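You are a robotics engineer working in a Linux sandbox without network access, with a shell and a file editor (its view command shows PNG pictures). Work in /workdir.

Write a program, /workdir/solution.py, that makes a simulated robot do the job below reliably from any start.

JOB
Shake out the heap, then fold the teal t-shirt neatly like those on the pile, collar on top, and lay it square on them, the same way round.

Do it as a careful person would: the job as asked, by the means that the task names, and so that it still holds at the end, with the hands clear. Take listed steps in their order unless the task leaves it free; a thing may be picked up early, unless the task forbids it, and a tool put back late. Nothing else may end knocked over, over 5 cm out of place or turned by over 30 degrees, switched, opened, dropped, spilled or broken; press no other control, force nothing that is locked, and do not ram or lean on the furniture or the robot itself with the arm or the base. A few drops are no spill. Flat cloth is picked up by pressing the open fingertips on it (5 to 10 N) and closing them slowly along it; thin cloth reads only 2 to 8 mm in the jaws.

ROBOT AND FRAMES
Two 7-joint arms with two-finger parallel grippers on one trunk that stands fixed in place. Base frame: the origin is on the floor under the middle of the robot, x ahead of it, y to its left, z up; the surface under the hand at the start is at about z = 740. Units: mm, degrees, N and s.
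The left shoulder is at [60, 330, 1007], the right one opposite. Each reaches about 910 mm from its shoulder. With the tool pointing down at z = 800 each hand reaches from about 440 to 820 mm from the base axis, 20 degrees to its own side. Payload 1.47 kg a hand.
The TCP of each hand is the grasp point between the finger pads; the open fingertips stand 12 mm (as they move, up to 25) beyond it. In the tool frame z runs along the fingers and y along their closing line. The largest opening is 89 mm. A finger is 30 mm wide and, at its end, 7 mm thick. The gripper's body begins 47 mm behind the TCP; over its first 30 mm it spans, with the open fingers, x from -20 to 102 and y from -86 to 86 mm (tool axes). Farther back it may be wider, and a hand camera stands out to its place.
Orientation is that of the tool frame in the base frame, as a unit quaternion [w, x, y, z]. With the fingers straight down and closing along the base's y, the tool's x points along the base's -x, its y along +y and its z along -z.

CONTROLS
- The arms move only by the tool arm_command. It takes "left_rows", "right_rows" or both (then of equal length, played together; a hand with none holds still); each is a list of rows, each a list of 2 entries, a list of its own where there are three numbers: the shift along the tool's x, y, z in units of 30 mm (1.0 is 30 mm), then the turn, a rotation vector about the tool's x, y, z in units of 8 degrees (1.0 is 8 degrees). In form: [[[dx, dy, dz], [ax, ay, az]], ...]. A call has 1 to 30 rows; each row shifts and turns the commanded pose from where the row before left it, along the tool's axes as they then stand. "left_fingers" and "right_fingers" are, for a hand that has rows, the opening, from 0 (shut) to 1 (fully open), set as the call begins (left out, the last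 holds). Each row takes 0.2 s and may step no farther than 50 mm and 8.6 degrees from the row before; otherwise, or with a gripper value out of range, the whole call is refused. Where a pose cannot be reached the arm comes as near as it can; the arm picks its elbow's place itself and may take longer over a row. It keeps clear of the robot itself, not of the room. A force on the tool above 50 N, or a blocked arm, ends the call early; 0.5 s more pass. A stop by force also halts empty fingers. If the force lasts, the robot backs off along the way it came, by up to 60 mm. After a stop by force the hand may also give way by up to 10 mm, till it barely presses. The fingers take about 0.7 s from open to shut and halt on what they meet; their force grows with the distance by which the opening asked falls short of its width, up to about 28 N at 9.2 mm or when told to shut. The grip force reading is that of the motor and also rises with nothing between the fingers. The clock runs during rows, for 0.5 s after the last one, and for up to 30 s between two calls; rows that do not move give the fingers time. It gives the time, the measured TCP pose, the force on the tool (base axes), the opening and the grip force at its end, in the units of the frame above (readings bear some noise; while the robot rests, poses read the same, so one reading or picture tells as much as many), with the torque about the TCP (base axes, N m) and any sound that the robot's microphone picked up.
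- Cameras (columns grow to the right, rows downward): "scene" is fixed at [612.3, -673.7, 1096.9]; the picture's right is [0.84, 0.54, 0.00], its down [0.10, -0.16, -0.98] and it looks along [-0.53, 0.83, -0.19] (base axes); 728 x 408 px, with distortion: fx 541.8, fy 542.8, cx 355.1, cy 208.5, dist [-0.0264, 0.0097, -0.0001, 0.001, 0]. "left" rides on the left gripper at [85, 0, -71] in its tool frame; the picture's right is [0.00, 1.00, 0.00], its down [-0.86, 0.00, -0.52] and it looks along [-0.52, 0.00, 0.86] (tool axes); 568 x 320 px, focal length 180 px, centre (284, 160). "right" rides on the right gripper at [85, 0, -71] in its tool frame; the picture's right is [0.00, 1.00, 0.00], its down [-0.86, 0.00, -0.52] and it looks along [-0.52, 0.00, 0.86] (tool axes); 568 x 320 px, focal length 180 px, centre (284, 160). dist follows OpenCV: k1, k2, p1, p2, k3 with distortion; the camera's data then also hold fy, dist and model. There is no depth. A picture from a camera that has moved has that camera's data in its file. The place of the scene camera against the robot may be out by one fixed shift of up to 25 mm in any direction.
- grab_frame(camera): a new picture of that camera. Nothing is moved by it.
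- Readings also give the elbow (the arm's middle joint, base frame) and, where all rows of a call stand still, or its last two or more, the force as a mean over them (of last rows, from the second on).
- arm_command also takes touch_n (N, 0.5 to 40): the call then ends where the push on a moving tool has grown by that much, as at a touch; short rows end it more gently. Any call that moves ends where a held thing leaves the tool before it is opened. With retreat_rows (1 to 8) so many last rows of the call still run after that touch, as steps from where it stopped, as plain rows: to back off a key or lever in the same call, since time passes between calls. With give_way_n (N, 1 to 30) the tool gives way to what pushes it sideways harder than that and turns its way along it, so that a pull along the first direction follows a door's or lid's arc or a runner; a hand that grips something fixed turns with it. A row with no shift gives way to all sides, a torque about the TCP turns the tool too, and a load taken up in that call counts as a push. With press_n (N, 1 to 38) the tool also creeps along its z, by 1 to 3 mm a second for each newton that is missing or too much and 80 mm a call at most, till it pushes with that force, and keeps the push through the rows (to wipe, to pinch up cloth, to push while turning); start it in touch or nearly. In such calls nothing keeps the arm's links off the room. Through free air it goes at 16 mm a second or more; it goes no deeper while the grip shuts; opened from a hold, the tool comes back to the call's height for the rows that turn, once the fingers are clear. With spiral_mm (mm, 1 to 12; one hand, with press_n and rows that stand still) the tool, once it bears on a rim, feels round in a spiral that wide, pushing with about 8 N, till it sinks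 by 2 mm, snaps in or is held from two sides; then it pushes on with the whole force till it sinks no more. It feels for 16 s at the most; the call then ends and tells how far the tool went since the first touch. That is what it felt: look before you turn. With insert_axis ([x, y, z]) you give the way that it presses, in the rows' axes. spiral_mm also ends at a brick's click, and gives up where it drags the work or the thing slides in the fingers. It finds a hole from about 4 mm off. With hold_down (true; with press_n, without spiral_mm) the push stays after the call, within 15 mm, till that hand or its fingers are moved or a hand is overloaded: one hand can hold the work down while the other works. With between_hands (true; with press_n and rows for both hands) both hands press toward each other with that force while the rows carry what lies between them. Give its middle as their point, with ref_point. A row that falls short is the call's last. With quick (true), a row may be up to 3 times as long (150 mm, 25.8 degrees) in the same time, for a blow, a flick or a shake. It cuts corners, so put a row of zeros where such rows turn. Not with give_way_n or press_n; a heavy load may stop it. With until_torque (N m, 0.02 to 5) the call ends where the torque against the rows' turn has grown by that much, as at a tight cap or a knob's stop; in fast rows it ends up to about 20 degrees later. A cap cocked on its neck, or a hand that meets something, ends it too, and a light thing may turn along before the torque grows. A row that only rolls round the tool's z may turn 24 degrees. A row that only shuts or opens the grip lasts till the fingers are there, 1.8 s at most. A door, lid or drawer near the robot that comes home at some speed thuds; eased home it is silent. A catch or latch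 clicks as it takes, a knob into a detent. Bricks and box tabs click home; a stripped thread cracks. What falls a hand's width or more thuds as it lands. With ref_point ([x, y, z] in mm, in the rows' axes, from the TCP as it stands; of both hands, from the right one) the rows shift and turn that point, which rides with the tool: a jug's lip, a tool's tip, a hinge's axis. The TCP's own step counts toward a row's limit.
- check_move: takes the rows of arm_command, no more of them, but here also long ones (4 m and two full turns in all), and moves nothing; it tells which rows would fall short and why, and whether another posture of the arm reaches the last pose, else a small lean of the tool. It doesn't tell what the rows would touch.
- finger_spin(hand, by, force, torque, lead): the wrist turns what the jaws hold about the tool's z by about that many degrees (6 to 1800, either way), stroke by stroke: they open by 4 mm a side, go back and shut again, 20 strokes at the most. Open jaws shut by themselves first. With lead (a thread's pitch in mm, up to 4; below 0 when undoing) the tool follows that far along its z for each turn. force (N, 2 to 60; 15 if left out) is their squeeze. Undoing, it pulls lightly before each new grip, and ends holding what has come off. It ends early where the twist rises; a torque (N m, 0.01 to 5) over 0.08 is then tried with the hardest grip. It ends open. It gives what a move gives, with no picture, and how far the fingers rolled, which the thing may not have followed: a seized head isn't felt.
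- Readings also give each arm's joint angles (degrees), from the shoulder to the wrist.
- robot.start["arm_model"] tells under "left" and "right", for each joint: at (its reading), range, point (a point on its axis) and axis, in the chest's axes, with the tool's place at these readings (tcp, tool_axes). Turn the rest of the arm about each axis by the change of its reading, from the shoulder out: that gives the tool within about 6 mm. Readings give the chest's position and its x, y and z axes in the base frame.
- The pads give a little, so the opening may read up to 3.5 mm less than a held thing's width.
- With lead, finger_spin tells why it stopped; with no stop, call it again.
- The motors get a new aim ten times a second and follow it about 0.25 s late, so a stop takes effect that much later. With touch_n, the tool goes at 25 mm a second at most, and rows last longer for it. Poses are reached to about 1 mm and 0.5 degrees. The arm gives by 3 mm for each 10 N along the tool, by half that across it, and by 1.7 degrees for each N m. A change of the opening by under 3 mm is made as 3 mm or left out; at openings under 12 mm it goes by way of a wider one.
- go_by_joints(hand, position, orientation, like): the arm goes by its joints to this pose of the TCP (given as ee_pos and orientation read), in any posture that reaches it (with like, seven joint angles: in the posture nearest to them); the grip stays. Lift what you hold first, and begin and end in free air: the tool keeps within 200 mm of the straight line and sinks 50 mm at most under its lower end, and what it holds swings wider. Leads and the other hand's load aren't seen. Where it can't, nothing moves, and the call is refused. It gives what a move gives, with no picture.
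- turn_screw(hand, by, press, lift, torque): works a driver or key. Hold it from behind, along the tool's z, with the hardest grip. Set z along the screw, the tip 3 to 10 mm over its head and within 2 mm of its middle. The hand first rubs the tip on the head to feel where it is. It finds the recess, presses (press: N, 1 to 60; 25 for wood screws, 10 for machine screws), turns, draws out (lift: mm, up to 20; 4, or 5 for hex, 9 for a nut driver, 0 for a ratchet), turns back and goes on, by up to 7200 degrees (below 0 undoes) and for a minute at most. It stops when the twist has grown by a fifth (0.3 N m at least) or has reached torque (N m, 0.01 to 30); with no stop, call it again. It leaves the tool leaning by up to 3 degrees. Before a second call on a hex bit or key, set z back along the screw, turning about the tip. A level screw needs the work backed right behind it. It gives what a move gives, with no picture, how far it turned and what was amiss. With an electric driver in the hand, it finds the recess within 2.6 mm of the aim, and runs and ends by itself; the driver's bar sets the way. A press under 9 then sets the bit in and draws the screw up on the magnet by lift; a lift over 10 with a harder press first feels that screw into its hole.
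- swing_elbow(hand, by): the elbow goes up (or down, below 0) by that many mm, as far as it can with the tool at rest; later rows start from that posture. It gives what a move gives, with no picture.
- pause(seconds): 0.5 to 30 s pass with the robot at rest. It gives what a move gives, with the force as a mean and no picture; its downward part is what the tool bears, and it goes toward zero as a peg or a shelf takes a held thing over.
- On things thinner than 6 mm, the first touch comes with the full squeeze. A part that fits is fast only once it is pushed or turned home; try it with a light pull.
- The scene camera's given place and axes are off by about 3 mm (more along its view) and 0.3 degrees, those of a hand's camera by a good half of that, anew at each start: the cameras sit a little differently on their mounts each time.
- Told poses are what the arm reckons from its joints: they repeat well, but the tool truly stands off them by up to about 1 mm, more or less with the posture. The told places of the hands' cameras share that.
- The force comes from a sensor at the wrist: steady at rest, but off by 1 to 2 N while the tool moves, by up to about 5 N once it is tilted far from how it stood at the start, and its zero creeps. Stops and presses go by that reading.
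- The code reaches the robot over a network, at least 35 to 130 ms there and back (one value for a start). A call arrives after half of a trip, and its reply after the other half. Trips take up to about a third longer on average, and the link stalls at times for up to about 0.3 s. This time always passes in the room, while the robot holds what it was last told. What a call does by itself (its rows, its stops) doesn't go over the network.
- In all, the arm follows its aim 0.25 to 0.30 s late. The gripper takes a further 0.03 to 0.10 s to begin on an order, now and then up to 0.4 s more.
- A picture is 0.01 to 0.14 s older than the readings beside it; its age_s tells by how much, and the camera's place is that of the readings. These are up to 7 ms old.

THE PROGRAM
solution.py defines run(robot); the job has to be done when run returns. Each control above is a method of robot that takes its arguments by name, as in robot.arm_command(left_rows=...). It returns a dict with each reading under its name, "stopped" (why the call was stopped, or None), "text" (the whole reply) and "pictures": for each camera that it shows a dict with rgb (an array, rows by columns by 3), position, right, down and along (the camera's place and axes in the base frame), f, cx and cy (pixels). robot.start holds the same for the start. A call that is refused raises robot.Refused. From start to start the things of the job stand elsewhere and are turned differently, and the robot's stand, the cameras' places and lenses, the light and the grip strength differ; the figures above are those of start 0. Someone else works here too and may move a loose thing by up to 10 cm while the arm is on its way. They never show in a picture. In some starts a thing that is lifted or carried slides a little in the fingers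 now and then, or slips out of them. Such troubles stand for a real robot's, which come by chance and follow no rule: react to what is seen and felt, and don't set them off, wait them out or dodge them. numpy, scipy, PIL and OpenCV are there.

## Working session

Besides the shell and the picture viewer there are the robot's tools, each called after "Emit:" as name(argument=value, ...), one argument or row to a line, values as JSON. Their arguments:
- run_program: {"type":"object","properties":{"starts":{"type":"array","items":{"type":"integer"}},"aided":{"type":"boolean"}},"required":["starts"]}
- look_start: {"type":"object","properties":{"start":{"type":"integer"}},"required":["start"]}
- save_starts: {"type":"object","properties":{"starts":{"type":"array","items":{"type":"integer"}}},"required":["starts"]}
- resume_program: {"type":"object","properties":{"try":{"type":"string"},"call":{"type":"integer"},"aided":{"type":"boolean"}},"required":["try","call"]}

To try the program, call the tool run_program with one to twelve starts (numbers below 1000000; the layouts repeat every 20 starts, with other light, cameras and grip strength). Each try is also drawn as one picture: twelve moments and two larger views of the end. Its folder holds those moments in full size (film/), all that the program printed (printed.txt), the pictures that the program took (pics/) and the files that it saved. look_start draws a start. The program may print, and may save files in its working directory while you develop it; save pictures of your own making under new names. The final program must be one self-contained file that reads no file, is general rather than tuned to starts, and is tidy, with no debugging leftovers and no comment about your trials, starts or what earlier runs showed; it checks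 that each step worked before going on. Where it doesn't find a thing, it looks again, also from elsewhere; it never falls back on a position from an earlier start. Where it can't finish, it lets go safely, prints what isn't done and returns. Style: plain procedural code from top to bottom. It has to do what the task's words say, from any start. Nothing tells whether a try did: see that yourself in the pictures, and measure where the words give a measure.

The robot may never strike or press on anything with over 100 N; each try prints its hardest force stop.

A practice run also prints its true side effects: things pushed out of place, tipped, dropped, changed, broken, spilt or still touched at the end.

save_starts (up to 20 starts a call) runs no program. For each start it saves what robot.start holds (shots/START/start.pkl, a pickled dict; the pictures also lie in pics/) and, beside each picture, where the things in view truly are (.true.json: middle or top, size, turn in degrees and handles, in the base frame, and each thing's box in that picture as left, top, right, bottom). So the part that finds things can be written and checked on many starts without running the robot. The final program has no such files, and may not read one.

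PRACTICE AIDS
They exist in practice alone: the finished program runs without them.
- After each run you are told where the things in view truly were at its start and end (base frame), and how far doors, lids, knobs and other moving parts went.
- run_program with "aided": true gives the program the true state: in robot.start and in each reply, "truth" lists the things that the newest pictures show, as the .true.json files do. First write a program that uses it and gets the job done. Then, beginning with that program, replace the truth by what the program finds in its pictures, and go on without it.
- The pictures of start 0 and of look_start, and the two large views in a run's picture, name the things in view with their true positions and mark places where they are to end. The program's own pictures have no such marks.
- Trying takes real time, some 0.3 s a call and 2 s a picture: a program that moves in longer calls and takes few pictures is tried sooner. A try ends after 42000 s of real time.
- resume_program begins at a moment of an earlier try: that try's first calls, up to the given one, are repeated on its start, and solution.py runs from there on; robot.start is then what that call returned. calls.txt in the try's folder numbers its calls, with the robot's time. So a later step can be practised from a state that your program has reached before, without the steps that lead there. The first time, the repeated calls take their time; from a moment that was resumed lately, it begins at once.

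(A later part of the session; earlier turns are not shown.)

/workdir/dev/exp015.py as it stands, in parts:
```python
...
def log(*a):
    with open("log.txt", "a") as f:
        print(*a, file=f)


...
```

```bash
cd /workdir; ls; cd dev; for f in lg.py dur.py fin.py side.py pn.py errs.py dry.sh; do echo "--- $f"; cat $f; done
```

```text
dev
pics
runs
shots
solution.py
start0
v
--- lg.py
import sys,re,json
run=sys.argv[1]
for k in sys.argv[2].split(','):
    print('==',k);prev='';pic=''
    for l in open(f'../runs/{run}_start{k}/log.txt'):
        if l.startswith('#'):
            if ' pic ' in l:pic=l.split()[0]+l.split()[2][0]
            else:prev=l.split()[3].split('/')[-1]
            if 'stopped' in l and 'force on the tool changed' not in l:print('  ',l[:170].strip())
        elif 'TRUTH' in l:
            t=json.loads(l.split('TRUTH')[1]);f=lambda p:'(%d,%d,%d)'%(p[0],p[1],p[2]-740)
            if len(sys.argv)<4 or re.search(sys.argv[3],prev+pic):print('  ',pic,prev[:14],'hem',*map(f,t['own_corners'][:2]),'slv',*map(f,t['own_corners'][2:]),'neck',f(t['neck']),t['lies_open'],int(t['top_z']-740))
        elif l.startswith('NOTE') and ' pile ' not in l and len(sys.argv)<4:print('  ',l.strip()[5:])
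--- dur.py
import re,glob,sys,collections
import numpy as np
allc=[]
for run in sys.argv[1].split(','):
  for d in sorted(glob.glob(f'../runs/{run}_start*')):
    pt=pw=0
    for l in open(d+'/log.txt'):
        m=re.match(r'#(\d+) t=(\S+) w=(\S+) (\S+) n=(\d+)',l)
        if m:
            t,w=float(m[2]),float(m[3]);allc.append((w-pw,t-pt,d[8:],m[1],m[4],int(m[5]),t));pt,pw=t,w
allc.sort(reverse=True)
for c in allc[:int(sys.argv[2])]:print('%4d s real %4.1f s sim x%3d'%(c[0],c[1],c[0]/c[1]),*c[2:])
by=collections.defaultdict(list)
for c in allc:by[(c[4],'1' if c[5]==1 else 'long' if c[5]>11 else 'short')].append(c)
for k,v in sorted(by.items(),key=lambda kv:-max(c[0] for c in kv[1]))[:18]:print(k,len(v),'real med %d max %d'%(np.median([c[0] for c in v]),v[0][0]),'sim med %.1f max %.1f'%(np.median([c[1] for c in v]),max(c[1] for c in v)),'x med %d max %d'%(np.median([c[0]/c[1] for c in v]),max(c[0]/c[1] for c in v)))
--- fin.py
"""fin.py run starts : the last overhead picture in the pile's frame"""
from geo import *
import glob,re,json,sys
from pn import noted
def pile_truth(run,k):
    t=json.load(open(f'../shots/{int(k)%20}/pics/000_left.true.json')) if 0 else None
def inframe(p,pose,z,s=1.25,n=400):
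    a=np.radians(pose[2]);f=np.array([np.cos(a),np.sin(a),0]);l=np.array([-np.sin(a),np.cos(a),0])
    i,j=np.mgrid[0:n,0:n-60];P=np.array([pose[0],pose[1],z])+((n/2-i)*s)[...,None]*f+(((n-60)/2-j)*s)[...,None]*l
    r=P-p['position'];d=r@np.array(p['along']);u=p['cx']+p['f']*(r@np.array(p['right']))/d;v=p['cy']+p['f']*(r@np.array(p['down']))/d
    im=cv2.remap(p['rgb'],u.astype(np.float32),v.astype(np.float32),cv2.INTER_CUBIC)
    px=lambda x,y:(int((n-60)/2-y/s),int(n/2-x/s))
    return im,px,lambda q:px((np.array(q)-[pose[0],pose[1],0])@f,(np.array(q)-[pose[0],pose[1],0])@l)
if __name__=='__main__':
    ims=[]
    for k in sys.argv[2].split(','):
        for f,l,tr in noted(sys.argv[1],k,'laid'):
            pose=[float(x) for x in re.findall(r'-?\d+\.?\d*',l.split('[')[1].split(']')[0])]
            im,px,w=inframe(loadpic(f),pose,795);im=np.clip(im*(110/np.median(im[150:250,120:220,1])),0,255).astype(np.uint8)
            cv2.rectangle(im,px(186,143),px(-186,-143),(255,255,0),1)
            if tr:
                for p,c in zip(tr['own_corners']+[tr['neck']],[(255,0,0)]*2+[(255,0,255)]*2+[(255,255,255)]):cv2.circle(im,w(p),3,c,1)
                for p in tr['corners']:cv2.drawMarker(im,w(p),(0,255,0),0,8)
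            cv2.putText(im,k,(3,14),0,.5,(255,255,0),1);ims.append(im)
    while len(ims)%4:ims.append(ims[0]*0)
    cv2.imwrite('../v/a.png',np.vstack([np.hstack(ims[i:i+4]) for i in range(0,len(ims),4)])[:,:,::-1])
--- side.py
"""side.py run starts: last scene picture zoomed on the pile"""
from geo import *
import glob,re,json,sys
from pn import noted
ims=[]
for k in sys.argv[2].split(','):
    for f,l,tr in noted(sys.argv[1],k,'laid')[-1:]:
        pose=[float(x) for x in re.findall(r'-?\d+\.?\d*',l.split('[')[1].split(']')[0])]
        p=loadpic(sorted(glob.glob(f'../runs/{sys.argv[1]}_start{k}/pics/*scene.png'))[-1])
        r=np.array([pose[0],pose[1],790])-p['position'];d=r@np.array(p['along']);u=p['cx']+p['f']*(r@np.array(p['right']))/d;v=p['cy']+p['f']*(r@np.array(p['down']))/d
        s=d/p['f']/0.85
        M=np.array([[s,0,300-s*u],[0,s,110-s*v]]);im=cv2.warpAffine(p['rgb'],M,(600,220),flags=cv2.INTER_CUBIC)
        if im.mean()<5:continue
        im=np.clip(im*1.8,0,255).astype(np.uint8);cv2.putText(im,f"{k} top {tr['top_z'] if tr else ''}",(3,14),0,.5,(255,255,0),1);ims.append(im)
while len(ims)%2:ims.append(ims[0]*0)
cv2.imwrite('../v/a.png',np.vstack([np.hstack(ims[i:i+2]) for i in range(0,len(ims),2)])[:,:,::-1])
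--- pn.py
"""pn.py run starts regex [cam] [scale] [cols]: top views of the picture before each NOTE that matches"""
from geo import *
import glob,re,json,sys
def noted(run,k,pat,cam='left'):
    d=f'../runs/{run}_start{k}';fs=[f for f in sorted(glob.glob(f'{d}/pics/*{cam}.png')) if '/000_' not in f];n=0;out=[];tr=None
    for l in open(d+'/log.txt'):
        if re.match(r'#\d+ pic '+cam,l):n+=1
        if 'TRUTH' in l:tr=json.loads(l.split('TRUTH')[1])
        if l.startswith('NOTE') and re.search(pat,l) and n:out.append((fs[n-1],l.strip(),tr))
    return out
if __name__=='__main__':
    a=sys.argv;s=float(a[5]) if len(a)>5 else 2.2;cols=int(a[6]) if len(a)>6 else 4;ims=[]
    for k in a[2].split(','):
        for f,l,tr in noted(a[1],k,a[3],a[4] if len(a)>4 else 'left'):
            im=np.clip(ortho(loadpic(f),744,150,800,-820,100,s)*1.3,0,255).astype(np.uint8);im=grid(im,800,100,s);cv2.putText(im,f'{k} '+f.split('/')[-1][:5]+' '+l.split()[1],(30,14),0,.5,(255,255,0),1);ims.append(im)
            if tr:
                for p,c in zip(tr['own_corners']+[tr['neck']],[(255,0,0)]*2+[(255,0,255)]*2+[(255,255,255)]):cv2.circle(im,(int((100-p[1])/s),int((800-p[0])/s)),3,c,1)
    while len(ims)%cols:ims.append(ims[0]*0)
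    cv2.imwrite('../v/a.png',np.vstack([np.hstack(ims[i:i+cols]) for i in range(0,len(ims),cols)])[:,:,::-1])
--- errs.py
import sys,re,glob
for d in sorted(glob.glob(f'../runs/{sys.argv[1]}_start*')):
    print('==',d[8:]);head=''
    for l in open(d+'/log.txt'):
        if l.startswith('#'):
            head=l.strip()[:70]
            if 'stopped' in l and 'tool changed' not in l:print(l[:200].strip())
        elif 'SHORT' in l or 'setback' in l or 'Error' in l or 'refused' in l:print(head,l[:330].strip())
        else:
            m=re.search(r'err \[(.*?)\].*J (\[.*\]) ey (\S+)',l)
            if m and 'tauten' not in head and (max(abs(float(x)) for x in m[1].split())>9 or int(m[3])>372 or eval(m[2])[3]<35):print(head,re.sub(r'F \[.*?\] ','',l.strip()))
    print('  ',head)
--- dry.sh
cd /workdir/dev; cat p1.py p2.py hook.py vary.py dry.py > ../solution.py
```

```bash
cd /workdir/dev; python lg.py 015 3,5,6,17 'pat_flat|check_on' | cut -c1-200
```

```text
== 3
   #67l pat_flat hem (574,324,41) (599,253,50) slv (523,264,40) (527,227,54) neck (649,301,41) 0.29 91
   #72l pat_flat hem (574,324,41) (599,253,50) slv (523,264,40) (527,226,54) neck (649,301,41) 0.3 80
== 5
   #72l pat_flat hem (624,260,41) (600,180,53) slv (585,237,40) (550,204,48) neck (690,197,45) 0.29 75
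== 6
   #67l pat_flat hem (577,242,51) (588,154,45) slv (545,192,40) (515,194,65) neck (645,170,41) 0.28 87
   #72l pat_flat hem (577,242,51) (588,154,45) slv (545,192,40) (515,194,64) neck (645,170,41) 0.29 80
== 17
   #72l pat_flat hem (568,311,41) (591,253,49) slv (518,283,40) (531,234,52) neck (657,302,43) 0.29 77
   #105 t=202.4 w=9003 shake_out/hang_and_trail n=15 stopped in row 12 (right hand): the held thing left the tool; the commanded pose is now the measured one
```

```bash
cd /workdir/dev; for k in 1 3 4 5 6 7 9 10 11 13 17 19; do echo "== $k"; grep -h "^NOTE\|^vary" ../runs/015_start$k/log.txt | grep -v " pile \[\| edge \| corner \| span \|across" | cut -c1-150; tail -n 3 ../runs/015_start$k/log.txt | grep '^#' ; done
```

```text
== 1
vary 0 ('done',) {'lefts': (118.0, -118.0), 'height': 4.0, 'force': 15.0, 'opening': 0.3} (20.0, 95.0)
NOTE 10.4 end [391.4  10.1 740. ] [ 321.9 -103.   740. ] None 4834
NOTE 59.5 collar [ 472.7 -447.8  -52.3] [ 460.7 -441.8  -52.3] 0.8
NOTE 88.6 flat [ 800.3 -331.7   -0.7]
NOTE 116.6 collar [ 654.  -337.1    0.1] [ 656.  -343.1   -1.4] 0.9
NOTE 116.6 sleeves [306.0, 300.0]
NOTE 116.6 halved [ 656.  -343.1   -1.4] 382.33 2.37 [373.0, 379.0, 382.0, 382.0, 382.0, 385.0, 385.0, 385.0, 388.0]
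NOTE 116.6 setback the first fold is crooked
NOTE 123.4 end [ 497.  -617.3  740. ] [ 451.9 -337.5  740. ] [ 653.4 -336.     0. ] 20862
== 3
vary 1 ('done',) {'lefts': (118.0, -118.0), 'height': 10.0, 'force': 8.0, 'opening': 0.3} (142.0, 72.0)
NOTE 10.4 end [ 257.7 -186.9  740. ] [314.3 -74.6 740. ] None 4814
NOTE 56.3 collar [ 492.  -468.3  -53.5] [ 482.  -474.3  -52. ] 0.92
NOTE 86.6 flat [ 788.7 -326.7   -0.2]
NOTE 112.8 collar [ 652.1 -318.9    2. ] [ 652.1 -326.9    2.8] 0.95
NOTE 112.8 sleeves [303.0, 294.0]
NOTE 112.8 halved [ 652.1 -326.9    2.8] 378.67 -3.27 [385.0, 385.0, 382.0, 382.0, 379.0, 379.0, 376.0, 370.0, 370.0]
NOTE 151.5 laid [492.5 261.2  15.8]
NOTE 151.5 print [9.7 2.2] 1.2
NOTE 151.5 done
NOTE 151.5 setback forced at done
NOTE 190.0 end [ 386.2 -307.5  740. ] [ 357.2 -129.5  740. ] None 8129
NOTE 238.2 collar None
NOTE 238.2 end [ 569.5 -126.   740. ] [ 369.6 -203.5  740. ] None 19058
#128 t=257.5 w=10184 shake_out/hang_and_trail n=15 
== 4
vary 2 ('flat',) {'lefts': (118.0, -118.0), 'height': 4.0, 'force': 15.0, 'opening': 0.0} (142.0, 72.0)
NOTE 10.4 end [389.6  14.6 740. ] [ 324.2 -102.3  740. ] None 4895
NOTE 54.6 collar [ 491.2 -443.1  -49.3] [ 481.2 -445.1  -50.8] 0.92
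NOTE 83.2 flat [ 791.3 -331.3    0.1]
NOTE 83.2 setback forced at flat
NOTE 88.7 end [ 575.7 -557.2  740. ] [ 473.5 -322.9  740. ] [ 790.3 -331.     0.4] 25736
NOTE 132.9 collar None
NOTE 132.9 end [657.8  34.  740. ] [ 431.  -173.5  740. ] None 22286
NOTE 175.8 collar None
NOTE 175.8 end [ 581.6 -208.1  740. ] [ 380.  -198.9  740. ] None 19386
NOTE 197.0 setback the controller broke the call off; the robot may have moved
NOTE 223.0 end [435.  -69.7 740. ] [ 410.  -276.6  740. ] None 7454
NOTE 240.1 setback the shirt is not held by an end
#125 t=256.0 w=10658 find_shirt/survey n=1 
== 5
vary 3 ('done',) {'lefts': (118.0, -118.0), 'height': 10.0, 'force': 8.0, 'opening': 0.0} (20.0, 95.0)
NOTE 9.3 end [391.5  10.1 740. ] [ 321.2 -104.7  740. ] None 4992
NOTE 52.7 collar [ 485.6 -446.6  -51.6] [ 473.6 -448.6  -53.1] 0.83
NOTE 83.1 flat [ 791.2 -330.6   -0.7]
NOTE 109.2 collar [ 647.2 -323.2    3. ] [ 651.2 -329.2    2.3] 0.89
NOTE 109.2 sleeves [294.0, 300.0]
NOTE 109.2 halved [ 651.2 -329.2    2.3] 377.33 -1.72 [382.0, 379.0, 379.0, 379.0, 379.0, 376.0, 376.0, 373.0, 373.0]
NOTE 149.7 laid [535.4 243.8 -15. ]
NOTE 149.7 print [ 8.3 -1.1] 1.59
NOTE 149.7 done
NOTE 149.7 setback forced at done
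#88 t=166.0 w=7315 _run_code/put_down n=5 
== 6
vary 4 ('done',) {'lefts': (118.0, -118.0), 'height': 4.0, 'force': 15.0, 'opening': 0.55} (142.0, 72.0)
NOTE 10.2 end [388.9  13.9 740. ] [ 321.8 -101.7  740. ] None 4919
NOTE 57.4 collar [ 515.6 -469.4  -48.7] [ 503.6 -469.4  -50.2] 0.82
NOTE 89.0 flat [ 796.5 -332.4   -0.6]
NOTE 112.2 collar [ 648.8 -327.4    1.9] [ 650.8 -337.4    2.6] 0.95
NOTE 112.2 sleeves [303.0, 294.0]
NOTE 112.2 halved [ 650.8 -337.4    2.6] 380.33 -1.8 [385.0, 382.0, 385.0, 379.0, 382.0, 379.0, 379.0, 376.0, 376.0]
NOTE 152.6 laid [509.6 213.1 -10.5]
NOTE 152.6 print [12.5  9.9] 0.53
NOTE 152.6 done
NOTE 152.6 setback forced at done
#88 t=166.4 w=6997 _run_code/put_down n=5 
== 7
vary 5 ('sleeves',) {'lefts': (118.0, -118.0), 'height': 10.0, 'force': 8.0, 'opening': 0.55} (142.0, 72.0)
NOTE 9.6 end [394.   10.5 740. ] [ 321.7 -103.6  740. ] None 4978
NOTE 55.0 collar [ 495.2 -480.5  -50.7] [ 479.2 -484.5  -52.9] 0.85
NOTE 84.9 flat [ 785.9 -326.    -1.2]
NOTE 110.1 collar [ 658.1 -341.4    1. ] [ 660.1 -349.4   -1.3] 0.94
NOTE 110.1 sleeves [294.0, 309.0]
NOTE 110.1 setback forced at sleeves
NOTE 116.4 end [ 476.7 -631.5  740. ] [ 454.1 -345.1  740. ] [ 655.5 -341.8    0. ] 20574
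NOTE 160.5 collar [ 509.3 -484.5  -52.5] [ 487.3 -472.5  -61.5] 0.77
#82 t=165.3 w=6112 lay_flat/pinch n=3 
== 9
vary 6 ('done',) {'lefts': (118.0, -118.0), 'height': 4.0, 'force': 15.0, 'opening': 0.3} (20.0, 95.0)
NOTE 9.7 end [388.5  10.9 740. ] [ 321.9 -104.9  740. ] None 4875
NOTE 60.0 collar [ 497.4 -468.9  -53. ] [ 481.4 -470.9  -54.5] 0.81
NOTE 93.3 flat [ 790.2 -329.2   -0.1]
NOTE 120.5 collar [ 659.8 -339.9    0.5] [ 659.8 -343.9    0.5] 0.91
NOTE 120.5 sleeves [300.0, 297.0]
NOTE 120.5 halved [ 659.8 -343.9    0.5] 383.0 -0.9 [385.0, 385.0, 385.0, 385.0, 382.0, 379.0, 382.0, 382.0, 382.0]
NOTE 120.5 setback the first fold is crooked
NOTE 127.9 end [ 507.9 -623.2  740. ] [ 455.6 -342.9  740. ] [ 661.2 -337.6    0.8] 20543
NOTE 172.6 collar [ 464.4 -482.1  -57.4] [ 432.4 -482.1  -62.6] 0.79
#82 t=178.3 w=7017 lay_flat/pinch n=2 
== 10
vary 7 ('done',) {'lefts': (118.0, -118.0), 'height': 10.0, 'force': 8.0, 'opening': 0.3} (142.0, 72.0)
NOTE 10.3 end [400.3   3.6 740. ] [ 325.  -109.2  740. ] None 4979
NOTE 56.1 collar [ 560.6 -464.7  -45.9] [ 550.6 -460.7  -48.2] 0.9
#29 t=66.6 w=2503 lay_flat/pinch n=1 
== 11
vary 8 ('flat',) {'lefts': (118.0, -118.0), 'height': 4.0, 'force': 15.0, 'opening': 0.0} (142.0, 72.0)
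NOTE 9.9 end [393.9  14.2 740. ] [ 327.  -104.4  740. ] None 5055
NOTE 54.3 collar [ 490.  -481.6  -53.3] [ 478.  -479.6  -53.3] 0.85
NOTE 86.5 flat [ 796.6 -325.1    0.6]
NOTE 86.5 setback forced at flat
NOTE 93.0 end [ 609.6 -553.3  740. ] [ 483.5 -321.9  740. ] [ 798.9 -332.8   -1.1] 26196
NOTE 137.7 collar None
NOTE 137.7 end [ 543.7 -163.   740. ] [ 342.8 -167.7  740. ] None 14198
NOTE 185.7 collar [620.3  -9.8  36.2] [612.3  -3.8  36.2] 0.83
NOTE 188.0 setback stopped in row 6 (left hand): the force on the tool passed its limit at 50 N (the readings are from after the stop); the commanded 
NOTE 198.8 end [ 666.1 -391.   740. ] [ 446.6 -221.2  740. ] [623.1 -12.9  36. ] 23861
NOTE 239.8 collar [ 507.  -480.8  -51.3] [ 491.  -474.8  -56.5] 0.94
#126 t=265.6 w=10318 lay_flat/survey n=1 
== 13
vary 9 ('done',) {'lefts': (118.0, -118.0), 'height': 10.0, 'force': 8.0, 'opening': 0.0} (20.0, 95.0)
NOTE 10.3 end [ 255.5 -185.4  740. ] [311.8 -72.5 740. ] None 4742
NOTE 63.2 collar [ 417.7 -223.7   -5.9] [ 399.7 -251.7  -11.9] 0.34
NOTE 63.2 end [ 212.2 -515.4  740. ] [ 342.1 -174.3  740. ] [ 417.7 -223.7   -5.9] 14099
NOTE 112.5 collar None
NOTE 112.5 end [ 617.7 -115.7  740. ] [ 376.7 -252.7  740. ] None 19749
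NOTE 162.5 collar None
NOTE 162.5 end [ 662.6 -103.   740. ] [ 408.5 -262.1  740. ] None 23102
NOTE 212.8 collar [ 531.1 -472.6  -51.3] [ 525.1 -476.6  -51.3] 0.93
NOTE 244.9 flat [ 789.4 -333.4   -0.4]
#108 t=265.5 w=10609 measure_halved/survey n=1 
== 17
vary 10 ('done',) {'lefts': (118.0, -118.0), 'height': 4.0, 'force': 15.0, 'opening': 0.55} (142.0, 72.0)
NOTE 9.9 end [390.2   8.  740. ] [ 321.1 -104.7  740. ] None 4748
NOTE 56.3 collar [ 480.2 -444.8  -52.1] [ 472.2 -446.8  -52.8] 0.9
NOTE 83.1 flat [ 789.3 -327.5    0.2]
NOTE 106.7 collar [ 651.3 -335.5    0.8] [ 655.3 -339.5    0.1] 0.93
NOTE 106.7 sleeves [288.0, 306.0]
NOTE 106.7 halved [ 655.3 -339.5    0.1] 377.67 0.08 [376.0, 379.0, 379.0, 379.0, 376.0, 376.0, 376.0, 379.0, 379.0]
NOTE 147.2 laid [492.9 275.1  10.5]
NOTE 147.2 print [7.8 8.1] -0.43
NOTE 147.2 done
NOTE 147.2 setback forced at done
NOTE 180.7 end [ 342.  -305.3  740. ] [ 362.  -115.2  740. ] [496.  -22.  -18.8] 8481
NOTE 202.4 setback stopped in row 12 (right hand): the held thing left the tool; the commanded pose is now the measured one
NOTE 209.8 end [ 506.  -598.5  740. ] [ 411.  -375.2  740. ] None 8672
#130 t=255.3 w=10355 survey/go_to_lookout n=0 
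== 19
vary 11 ('sleeves',) {'lefts': (118.0, -118.0), 'height': 10.0, 'force': 8.0, 'opening': 0.55} (142.0, 72.0)
NOTE 10.7 end [396.5  10.8 740. ] [ 326.8 -104.   740. ] None 4794
NOTE 54.7 collar [ 490.6 -441.6  -50.7] [ 478.6 -439.6  -50.7] 0.83
NOTE 86.1 flat [ 800.8 -329.7   -0.6]
NOTE 110.7 collar [ 651.2 -341.3   -1.2] [ 653.2 -341.3   -0.4] 0.95
NOTE 110.7 sleeves [285.0, 297.0]
NOTE 110.7 setback forced at sleeves
NOTE 117.0 end [ 492.1 -614.3  740. ] [ 454.7 -344.1  740. ] [ 653.1 -342.1   -1. ] 20126
NOTE 159.2 collar [ 465.5 -483.   -58.5] [ 433.5 -487.   -63.7] 0.83
#82 t=165.3 w=6176 lay_flat/pinch n=3 
```

```bash
cd /workdir/dev; for k in 3 5 6 17; do echo "== $k"; awk '/NOTE.* halved/{f=1} /NOTE.* done/{if(f)exit} f' ../runs/015_start$k/log.txt | grep "TRUTH\|pat_flat.*n=\|edge\|^ *[lr] .*F" | tail -n 32 | cut -c1-420 | grep -v "^ *[lr] " ; done; python fin.py 015 3,5,6,17
```

```text
== 3
   TRUTH {"centre": [469.0, 256.0, 792.0], "corners": [[286.0, 347.0, 802.0], [352.0, 105.0, 809.0], [681.0, 166.0, 790.0], [595.0, 436.0, 790.0]], "top_z": 831.0, "own_corners": [[574.0, 324.0, 781.0], [599.0, 253.0, 790.0], [523.0, 265.0, 780.0], [527.0, 227.0, 794.0]], "lies_open": 0.29, "neck": [649.0, 301.0, 781.0]}
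#64 t=137.2 w=5330 fold_sides_onto_pile/pat_flat n=3 
#65 t=139.2 w=5458 fold_sides_onto_pile/pat_flat n=4 
#66 t=140.4 w=5532 fold_sides_onto_pile/pat_flat n=3 
   TRUTH {"centre": [469.0, 257.0, 792.0], "corners": [[284.0, 351.0, 805.0], [352.0, 105.0, 809.0], [681.0, 166.0, 790.0], [595.0, 436.0, 790.0]], "top_z": 831.0, "own_corners": [[574.0, 324.0, 781.0], [599.0, 253.0, 790.0], [523.0, 264.0, 780.0], [527.0, 227.0, 794.0]], "lies_open": 0.29, "neck": [649.0, 301.0, 781.0]}
#69 t=143.4 w=5604 fold_sides_onto_pile/pat_flat n=6 
#70 t=145.4 w=5727 fold_sides_onto_pile/pat_flat n=4 
#71 t=146.7 w=5802 fold_sides_onto_pile/pat_flat n=3 
   TRUTH {"centre": [469.0, 256.0, 791.0], "corners": [[284.0, 351.0, 805.0], [352.0, 97.0, 796.0], [681.0, 166.0, 790.0], [595.0, 436.0, 790.0]], "top_z": 820.0, "own_corners": [[574.0, 324.0, 781.0], [599.0, 253.0, 790.0], [523.0, 264.0, 780.0], [527.0, 226.0, 794.0]], "lies_open": 0.3, "neck": [649.0, 301.0, 781.0]}
NOTE 151.5 edge 90.0 [159 159 159 156 147 147 153 153 150 147 147 150 147 147 150 147 147 144 144 147 144]
NOTE 151.5 edge -90.0 [129 129 138 144 141 129 132 132 132 132 138 138 141 141 141 144 144 144 147 147 147]
NOTE 151.5 edge 180.0 [162 183 186 186 186 186 189 189 189 186 186 186 183 183 183 183 183 186 183 186 183]
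NOTE 151.5 edge 0.0 [165 165 168 174 183 174 171 168 165 162 162 162 165 165 168 180 177 165 159 153 150]
== 5
   TRUTH {"centre": [512.0, 246.0, 792.0], "corners": [[324.0, 177.0, 810.0], [659.0, 69.0, 799.0], [701.0, 331.0, 780.0], [397.0, 421.0, 789.0]], "top_z": 820.0, "own_corners": [[624.0, 260.0, 781.0], [600.0, 180.0, 792.0], [585.0, 237.0, 780.0], [550.0, 204.0, 788.0]], "lies_open": 0.29, "neck": [691.0, 197.0, 784.0]}
#64 t=135.4 w=5714 fold_sides_onto_pile/pat_flat n=3 
#65 t=137.2 w=5819 fold_sides_onto_pile/pat_flat n=4 
#66 t=138.5 w=5887 fold_sides_onto_pile/pat_flat n=3 
#69 t=140.6 w=5930 fold_sides_onto_pile/pat_flat n=6 
#70 t=142.5 w=6157 fold_sides_onto_pile/pat_flat n=4 
#71 t=143.7 w=6280 fold_sides_onto_pile/pat_flat n=3 
   TRUTH {"centre": [512.0, 246.0, 791.0], "corners": [[323.0, 175.0, 800.0], [658.0, 68.0, 798.0], [701.0, 331.0, 780.0], [398.0, 427.0, 795.0]], "top_z": 815.0, "own_corners": [[624.0, 260.0, 781.0], [600.0, 180.0, 793.0], [585.0, 237.0, 780.0], [550.0, 204.0, 788.0]], "lies_open": 0.29, "neck": [690.0, 197.0, 785.0]}
NOTE 149.7 edge 90.0 [144 144 144 141 144 144 144 144 144 144 144 144 144 144 141 141 138 135 135 135 132]
NOTE 149.7 edge -90.0 [138 138 138 141 144 141 144 138 141 144 144 147 147 147 147 150 150 147 150 147 147]
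NOTE 149.7 edge 180.0 [186 195 195 192 192 189 186 186 186 189 186 186 186 186 189 189 189 186 189 189 186]
NOTE 149.7 edge 0.0 [168 168 171 177 186 177 174 168 165 162 162 159 156 162 168 168 159 153 150 144 138]
== 6
   TRUTH {"centre": [488.0, 217.0, 793.0], "corners": [[308.0, 140.0, 809.0], [644.0, 51.0, 798.0], [670.0, 298.0, 780.0], [362.0, 377.0, 783.0]], "top_z": 827.0, "own_corners": [[577.0, 243.0, 791.0], [588.0, 154.0, 785.0], [546.0, 193.0, 780.0], [515.0, 194.0, 805.0]], "lies_open": 0.29, "neck": [645.0, 170.0, 781.0]}
#64 t=138.1 w=5602 fold_sides_onto_pile/pat_flat n=3 
#65 t=140.1 w=5715 fold_sides_onto_pile/pat_flat n=4 
#66 t=141.5 w=5795 fold_sides_onto_pile/pat_flat n=3 
   TRUTH {"centre": [488.0, 217.0, 793.0], "corners": [[309.0, 141.0, 809.0], [644.0, 51.0, 798.0], [670.0, 298.0, 780.0], [362.0, 377.0, 784.0]], "top_z": 827.0, "own_corners": [[577.0, 242.0, 791.0], [588.0, 154.0, 785.0], [545.0, 192.0, 780.0], [515.0, 194.0, 805.0]], "lies_open": 0.28, "neck": [645.0, 170.0, 781.0]}
#69 t=143.4 w=5818 fold_sides_onto_pile/pat_flat n=6 
#70 t=145.5 w=6016 fold_sides_onto_pile/pat_flat n=4 
#71 t=147.4 w=6141 fold_sides_onto_pile/pat_flat n=3 
   TRUTH {"centre": [488.0, 217.0, 792.0], "corners": [[306.0, 134.0, 801.0], [644.0, 50.0, 797.0], [670.0, 298.0, 780.0], [362.0, 377.0, 784.0]], "top_z": 820.0, "own_corners": [[577.0, 242.0, 791.0], [588.0, 154.0, 785.0], [545.0, 192.0, 780.0], [515.0, 194.0, 804.0]], "lies_open": 0.29, "neck": [645.0, 170.0, 781.0]}
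NOTE 152.6 edge 90.0 [144 141 144 144 147 147 147 150 147 147 147 147 147 150 144 141 138 135 135 132 132]
NOTE 152.6 edge -90.0 [135 135 135 135 138 138 138 138 138 138 141 144 141 141 141 144 147 147 144 147 147]
NOTE 152.6 edge 180.0 [168 186 195 198 192 192 192 192 189 186 186 186 183 183 183 183 180 180 183 186 186]
NOTE 152.6 edge 0.0 [168 168 168 168 174 180 171 165 162 156 153 153 159 165 174 165 159 159 150 144 135]
== 17
   TRUTH {"centre": [467.0, 271.0, 793.0], "corners": [[293.0, 378.0, 801.0], [324.0, 133.0, 808.0], [665.0, 171.0, 792.0], [614.0, 435.0, 783.0]], "top_z": 822.0, "own_corners": [[568.0, 312.0, 781.0], [591.0, 253.0, 789.0], [518.0, 283.0, 780.0], [531.0, 234.0, 792.0]], "lies_open": 0.29, "neck": [657.0, 302.0, 783.0]}
#64 t=133.7 w=5442 fold_sides_onto_pile/pat_flat n=3 
#65 t=136.2 w=5624 fold_sides_onto_pile/pat_flat n=4 
#66 t=138.2 w=5702 fold_sides_onto_pile/pat_flat n=3 
#69 t=140.1 w=5722 fold_sides_onto_pile/pat_flat n=6 
#70 t=142.1 w=5831 fold_sides_onto_pile/pat_flat n=4 
#71 t=143.4 w=5912 fold_sides_onto_pile/pat_flat n=3 
   TRUTH {"centre": [467.0, 272.0, 792.0], "corners": [[290.0, 381.0, 798.0], [324.0, 126.0, 796.0], [665.0, 171.0, 792.0], [614.0, 435.0, 783.0]], "top_z": 817.0, "own_corners": [[568.0, 311.0, 781.0], [591.0, 253.0, 789.0], [518.0, 283.0, 780.0], [531.0, 234.0, 792.0]], "lies_open": 0.29, "neck": [657.0, 302.0, 783.0]}
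NOTE 147.2 edge 90.0 [144 144 144 147 144 147 147 144 147 147 144 141 141 141 138 141 141 138 135 135 135]
NOTE 147.2 edge -90.0 [135 138 135 135 135 132 132 129 132 132 132 129 132 132 132 135 135 135 132 132 135]
NOTE 147.2 edge 180.0 [180 192 195 195 192 192 189 192 189 189 186 186 183 183 183 186 186 186 189 195 195]
NOTE 147.2 edge 0.0 [153 159 165 168 180 174 171 168 165 165 165 165 165 159 162 168 153 153 153 147 144]
```

View /workdir/v/a.png

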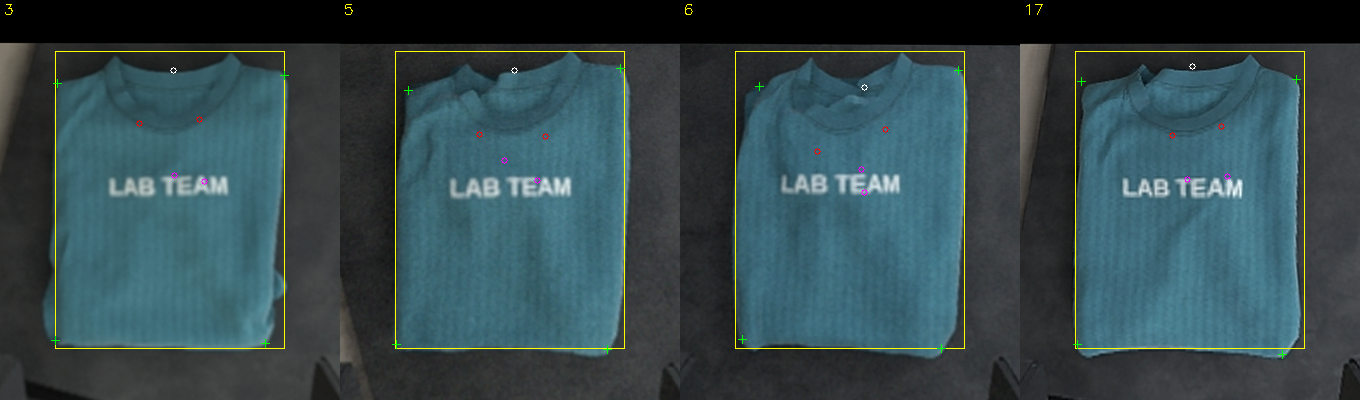

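```bash
cd /workdir/dev; python pn.py 015 5,6,3,17,1,9,7,19 'NOTE \S+ halved|NOTE \S+ sleeves.*xx' right 2.6 4; python - <<'E'
import cv2
print(cv2.imread('../v/a.png').shape)
E
```

```text
(500, 1416, 3)
```

View /workdir/v/a.png

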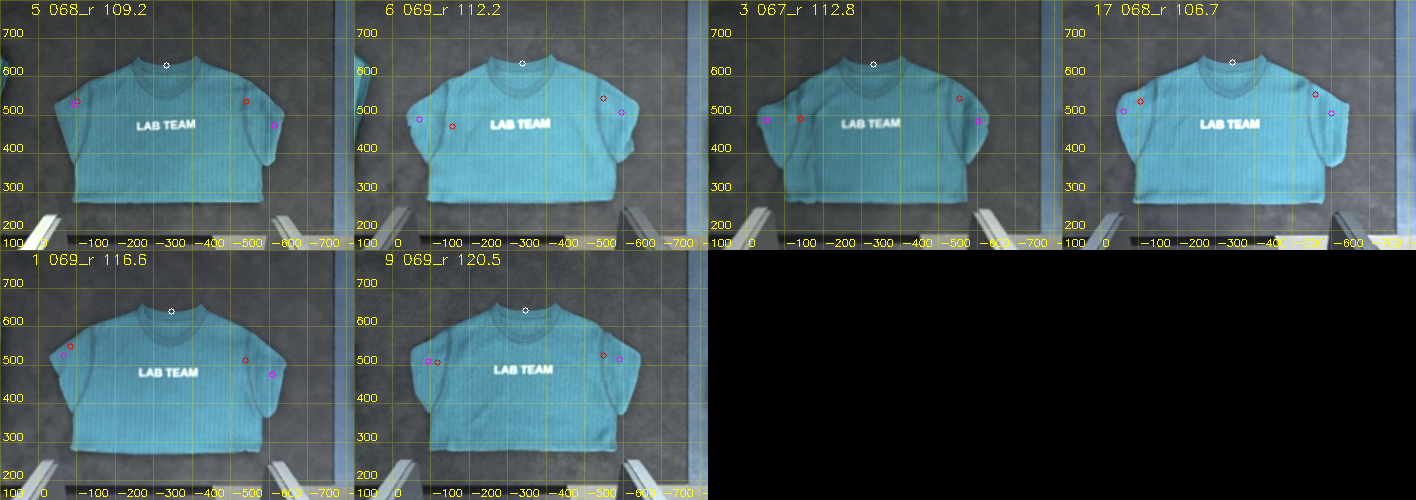

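```bash
cd /workdir/dev; awk '/NOTE.* done/{exit} 1' ../runs/015_start17/log.txt | grep "^#" | grep -v " pic " | awk '{t=substr($2,3);w=substr($3,3); printf "%s dt=%.1f dw=%d %s %s\n",$1,t-pt,w-pw,$4,$5; pt=t;pw=w}' | paste - - | column -t | cut -c1-170; python dur.py 013,015 16 | head -16
```

```text
 636 s real  6.6 s sim x 96 015_start4 97 put_down/release 1 203.6
 560 s real  5.2 s sim x107 013_start2 30 _run_code/lay_flat 19 69.7
 557 s real  6.1 s sim x 91 015_start9 73 shake_out/lay_diagonal 23 164.6
 538 s real  7.3 s sim x 73 015_start17 89 _run_code/put_down 30 169.1
 534 s real  6.0 s sim x 89 015_start13 59 shake_out/lay_diagonal 23 152.9
 516 s real  5.7 s sim x 90 013_start9 55 fold_sides_onto_pile/pinch 1 128.9
 512 s real  6.0 s sim x 85 015_start11 80 shake_out/lay_diagonal 23 177.2
 511 s real  5.1 s sim x100 013_start2 32 _run_code/lay_flat 21 74.8
 506 s real  6.3 s sim x 80 015_start13 70 shake_out/hang_and_trail 24 176.8
 503 s real  5.5 s sim x 91 015_start17 9 take_end/pinch 1 20.2
 491 s real  5.6 s sim x 87 015_start1 9 take_end/pinch 1 21.4
 478 s real  5.6 s sim x 85 015_start10 29 lay_flat/pinch 1 66.6
 468 s real  5.7 s sim x 82 013_start8 9 take_loose_end/pinch 1 22.1
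 464 s real  5.6 s sim x 82 015_start5 55 fold_sides_onto_pile/pinch 1 119.1
 463 s real  5.7 s sim x 81 015_start13 9 take_end/pinch 1 21.8
 459 s real  5.8 s sim x 79 013_start12 9 take_loose_end/pinch 1 22.0bash: column: command not found
```

```bash
cd /workdir/dev; cat ../runs/015_start7/printed.txt | tail -5; ls ../runs/015_start7 ../runs/015_start17; tail -5 ../runs/015_start7/log.txt | cut -c1-200;  grep -n "#7[0-9] \|#8[0-9] " ../runs/015_start17/calls.txt | head; head -30 ../runs/015_start17/calls.txt | cut -c1-160
```

```text
Starting over: forced at sleeves
../runs/015_start17:
calls.txt
film
film.png
log.txt
pics
printed.txt
solution.py

../runs/015_start7:
log.txt
pics
printed.txt
solution.py
     l [604.3, -299.5, 793.2] err [ 1. -1.  3.] F [-0.2, 0.1, -0.2] op 39.6 J [40, 70, 15, 53, -4, 22, -17] ey 129
     r [281.9, -477.3, 787.3] err [ 1.  2. -0.] F [0.0, 0.2, 0.3] op 39.6 J [-23, -15, -13, 167, -4, 31, 29] ey -329
#82 t=165.3 w=6112 lay_flat/pinch n=3 
     l [603.9, -298.3, 770.5] err [0. 1. 2.] F [-0.2, -0.1, 2.5] op 40.0 J [40, 73, 15, 52, -4, 19, -18] ey 128
     r [281.2, -480.3, 767.9] err [ 1. -1.  2.] F [-0.4, 0.7, 6.6] op 40.0 J [-22, -10, -14, 167, -1, 25, 26] ey -341
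1 3.9 s go_by_joints
2 7.4 s go_by_joints
3 7.5 s grab_frame
4 7.6 s grab_frame
5 9.9 s arm_command
6 9.9 s grab_frame
7 11.8 s arm_command
8 14.7 s arm_command
9 20.2 s arm_command
10 27.2 s arm_command
11 27.3 s grab_frame
12 31.0 s arm_command
13 31.1 s grab_frame
14 32.8 s arm_command
15 33.8 s arm_command
16 35.8 s arm_command
17 38.2 s arm_command
18 41.5 s arm_command
19 47.5 s arm_command
20 49.2 s arm_command
21 50.4 s arm_command
22 51.7 s arm_command
23 54.2 s go_by_joints
24 56.3 s go_by_joints
25 56.3 s grab_frame
26 56.4 s grab_frame
27 59.6 s arm_command
28 60.8 s arm_command
29 63.0 s arm_command
30 68.1 s arm_command
```

```bash
cd /workdir/dev; awk '/NOTE.* done/{exit} 1' ../runs/015_start17/log.txt | grep "^#" | grep -v " pic " | awk '{t=substr($2,3);w=substr($3,3); printf "%s dt=%.1f dw=%d %s %s\n",$1,t-pt,w-pw,$4,$5; pt=t;pw=w}' | sed 's/fold_sides_onto_pile/fsop/; s/_run_code//' | paste - - - | cut -c1-190; python - <<'E'
import re,glob
import numpy as np
from collections import defaultdict
by=defaultdict(list)
for d in glob.glob('../runs/01[35]_start*'):
    pt=0;L=open(d+'/log.txt').read().split('\n')
    for i,l in enumerate(L):
        m=re.match(r'#(\d+) t=(\S+) w=(\S+) (\S+) n=(\d+)',l)
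        if m:
            t=float(m[2])
            if m[5]=='1': by[m[4]].append(round(t-pt,1))
            pt=t
for k,v in by.items(): print(k,sorted(v))
E
```

```text
#1 dt=3.9 dw=10 survey/go_to_lookout n=0	#2 dt=3.5 dw=8 survey/go_to_lookout n=0	#5 dt=2.5 dw=9 shake_out/find_shirt n=3
#7 dt=1.9 dw=6 take_end/pinch n=5	#8 dt=2.9 dw=178 take_end/pinch n=4	#9 dt=5.5 dw=503 take_end/pinch n=1
#10 dt=7.0 dw=357 shake_out/hang_and_trail n=24	#12 dt=3.8 dw=192 shake_out/hang_and_trail n=15	#14 dt=1.8 dw=97 lay_diagonal/pinch n=5
#15 dt=1.0 dw=52 lay_diagonal/pinch n=2	#16 dt=2.0 dw=115 lay_diagonal/pinch n=1	#17 dt=2.4 dw=134 shake_out/lay_diagonal n=9
#18 dt=3.3 dw=151 lay_diagonal/tauten n=10	#19 dt=6.0 dw=316 shake_out/lay_diagonal n=23	#20 dt=1.7 dw=86 lay_diagonal/release n=1
#21 dt=1.2 dw=46 shake_out/survey n=3	#22 dt=1.3 dw=3 shake_out/survey n=1	#23 dt=2.5 dw=6 survey/go_to_lookout n=0
#24 dt=2.1 dw=7 survey/go_to_lookout n=0	#27 dt=3.3 dw=53 lay_flat/pinch n=8	#28 dt=1.2 dw=48 lay_flat/pinch n=3
#29 dt=2.2 dw=139 lay_flat/pinch n=1	#30 dt=5.1 dw=300 /lay_flat n=19	#32 dt=5.3 dw=272 /lay_flat n=21
#33 dt=1.1 dw=52 lay_flat/release n=1	#34 dt=2.0 dw=28 lay_flat/survey n=3	#35 dt=2.1 dw=6 lay_flat/survey n=1
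#36 dt=2.4 dw=9 survey/go_to_lookout n=0	#37 dt=2.1 dw=6 survey/go_to_lookout n=0	#40 dt=3.1 dw=28 fold_across/pinch n=7
#41 dt=0.9 dw=32 fold_across/pinch n=2	#42 dt=2.0 dw=123 fold_across/pinch n=1	#43 dt=2.8 dw=164 /fold_across n=7
#44 dt=1.4 dw=86 fold_across/tauten n=3	#45 dt=5.6 dw=259 /fold_across n=24	#46 dt=1.0 dw=45 fold_across/release n=1
#47 dt=1.2 dw=29 measure_halved/survey n=3	#48 dt=1.3 dw=4 measure_halved/survey n=1	#49 dt=1.7 dw=5 survey/go_to_lookout n=0
#50 dt=2.6 dw=7 survey/go_to_lookout n=0	#53 dt=3.2 dw=15 fsop/pinch n=7	#54 dt=1.1 dw=33 fsop/pinch n=2
#55 dt=5.5 dw=389 fsop/pinch n=1	#56 dt=3.0 dw=167 /fsop n=8	#57 dt=5.0 dw=290 /fsop n=18
#59 dt=4.7 dw=332 /fsop n=19	#60 dt=1.9 dw=145 fsop/release n=1	#61 dt=1.1 dw=66 /fsop n=2
#64 dt=1.5 dw=34 fsop/pat_flat n=3	#65 dt=2.5 dw=182 fsop/pat_flat n=4	#66 dt=2.0 dw=78 fsop/pat_flat n=3
#69 dt=1.9 dw=20 fsop/pat_flat n=6	#70 dt=2.0 dw=109 fsop/pat_flat n=4	#71 dt=1.3 dw=81 fsop/pat_flat n=3
#74 dt=1.3 dw=7 /fsop n=2	#75 dt=1.2 dw=4 /fsop n=3	#76 dt=1.3 dw=4 /check_on_pile n=3
take_end/pinch [1.1, 1.2, 1.2, 1.6, 1.6, 1.6, 1.6, 1.7, 1.8, 1.8, 2.0, 2.0, 2.0, 2.0, 2.1, 2.1, 2.1, 2.1, 2.2, 2.3, 5.5, 5.5, 5.6, 5.6, 5.6, 5.6, 5.6, 5.7, 5.7, 5.7]
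lay_diagonal/pinch [1.2, 1.2, 1.2, 1.2, 1.2, 1.2, 1.2, 1.3, 1.6, 1.8, 2.0, 2.0, 2.0, 2.0, 2.0, 2.0, 2.1, 2.1, 2.1, 2.2, 2.2, 2.2, 2.2, 2.2, 2.2, 2.2, 2.3, 2.4, 5.6, 5.6, 5.6, 5.6, 5.6, 5.7, 5.7, 5.7, 5.7, 5.7]
lay_diagonal/release [1.0, 1.0, 1.0, 1.0, 1.0, 1.0, 1.0, 1.0, 1.1, 1.1, 1.2, 1.2, 1.2, 1.3, 1.3, 1.3, 1.4, 1.4, 1.7, 1.8, 1.8, 1.8, 1.8, 1.8, 1.8, 1.8, 1.8, 1.8, 1.9, 1.9, 1.9, 2.0, 2.1, 2.1, 2.2, 2.2, 2.5]
shake_out/survey [1.2, 1.2, 1.2, 1.2, 1.2, 1.2, 1.2, 1.2, 1.3, 1.3, 1.3, 1.3, 1.3, 1.3, 1.4, 1.4, 1.4, 1.4, 1.4, 1.4, 1.4, 1.4, 1.4, 1.4, 1.4, 1.5, 1.5, 1.5, 1.5, 1.5, 1.5, 1.5, 1.5, 1.6, 1.6, 1.6, 1.7]
lay_flat/pinch [1.2, 1.3, 2.0, 2.2, 2.2, 2.5, 5.6, 5.6, 5.6, 5.6, 5.6, 5.6, 5.6, 5.6, 5.6, 5.6, 5.6, 5.6, 5.6, 5.6, 5.7, 5.7, 5.7, 5.7]
lay_flat/release [1.0, 1.0, 1.0, 1.0, 1.1, 1.1, 1.1, 1.2, 1.2, 1.3, 1.3, 1.5, 1.8, 1.8, 1.8, 1.8, 1.8, 1.9, 1.9, 2.0, 2.1, 2.3, 2.3]
lay_flat/survey [1.2, 1.3, 1.3, 1.6, 2.0, 2.0, 2.1, 2.1, 2.1, 2.1, 2.1, 2.2, 2.2, 2.2, 2.2, 2.2, 2.2, 2.3, 2.3, 2.3, 2.3, 2.4, 2.4]
put_down/release [1.0, 1.2, 1.2, 1.2, 1.3, 1.3, 1.4, 1.4, 1.4, 1.7, 1.8, 1.8, 1.8, 1.8, 2.3, 2.4, 2.6, 6.6]
find_shirt/survey [1.2, 1.2, 1.3, 1.3, 1.4, 1.4, 1.4, 1.4, 1.5, 1.5, 2.0, 2.1]
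take_loose_end/pinch [1.2, 1.2, 1.6, 2.1, 2.2, 2.2, 2.2, 2.4, 5.6, 5.7, 5.7, 5.8]
fold_across/pinch [1.2, 1.2, 2.0, 2.1, 2.2, 2.2, 2.2, 2.2, 5.5, 5.6, 5.6, 5.6, 5.7, 5.7, 5.7, 5.7, 5.7, 5.7, 5.7, 5.7]
fold_across/release [1.0, 1.0, 1.0, 1.0, 1.0, 1.0, 1.0, 1.0, 1.1, 1.1, 1.1, 1.1, 1.1, 1.1, 1.2, 1.2, 1.3, 1.4, 1.9, 2.1]
measure_halved/survey [1.2, 1.2, 1.2, 1.2, 1.2, 1.2, 1.2, 1.3, 1.3, 1.3, 1.4, 1.4, 1.4, 1.4, 1.4, 1.4, 1.5, 1.5, 1.5, 1.5]
fold_sides_onto_pile/pinch [2.0, 2.0, 2.0, 2.1, 2.1, 2.4, 2.6, 2.7, 5.5, 5.6, 5.6, 5.7, 5.7, 5.8]
fold_sides_onto_pile/release [0.9, 1.0, 1.0, 1.0, 1.1, 1.1, 1.1, 1.2, 1.2, 1.3, 1.8, 1.9, 1.9, 2.2]
take_off_pile/pinch [2.0, 2.2, 2.5, 2.7]
shake_out/pinch [5.6]
clear_left_hand/release [2.3]
```

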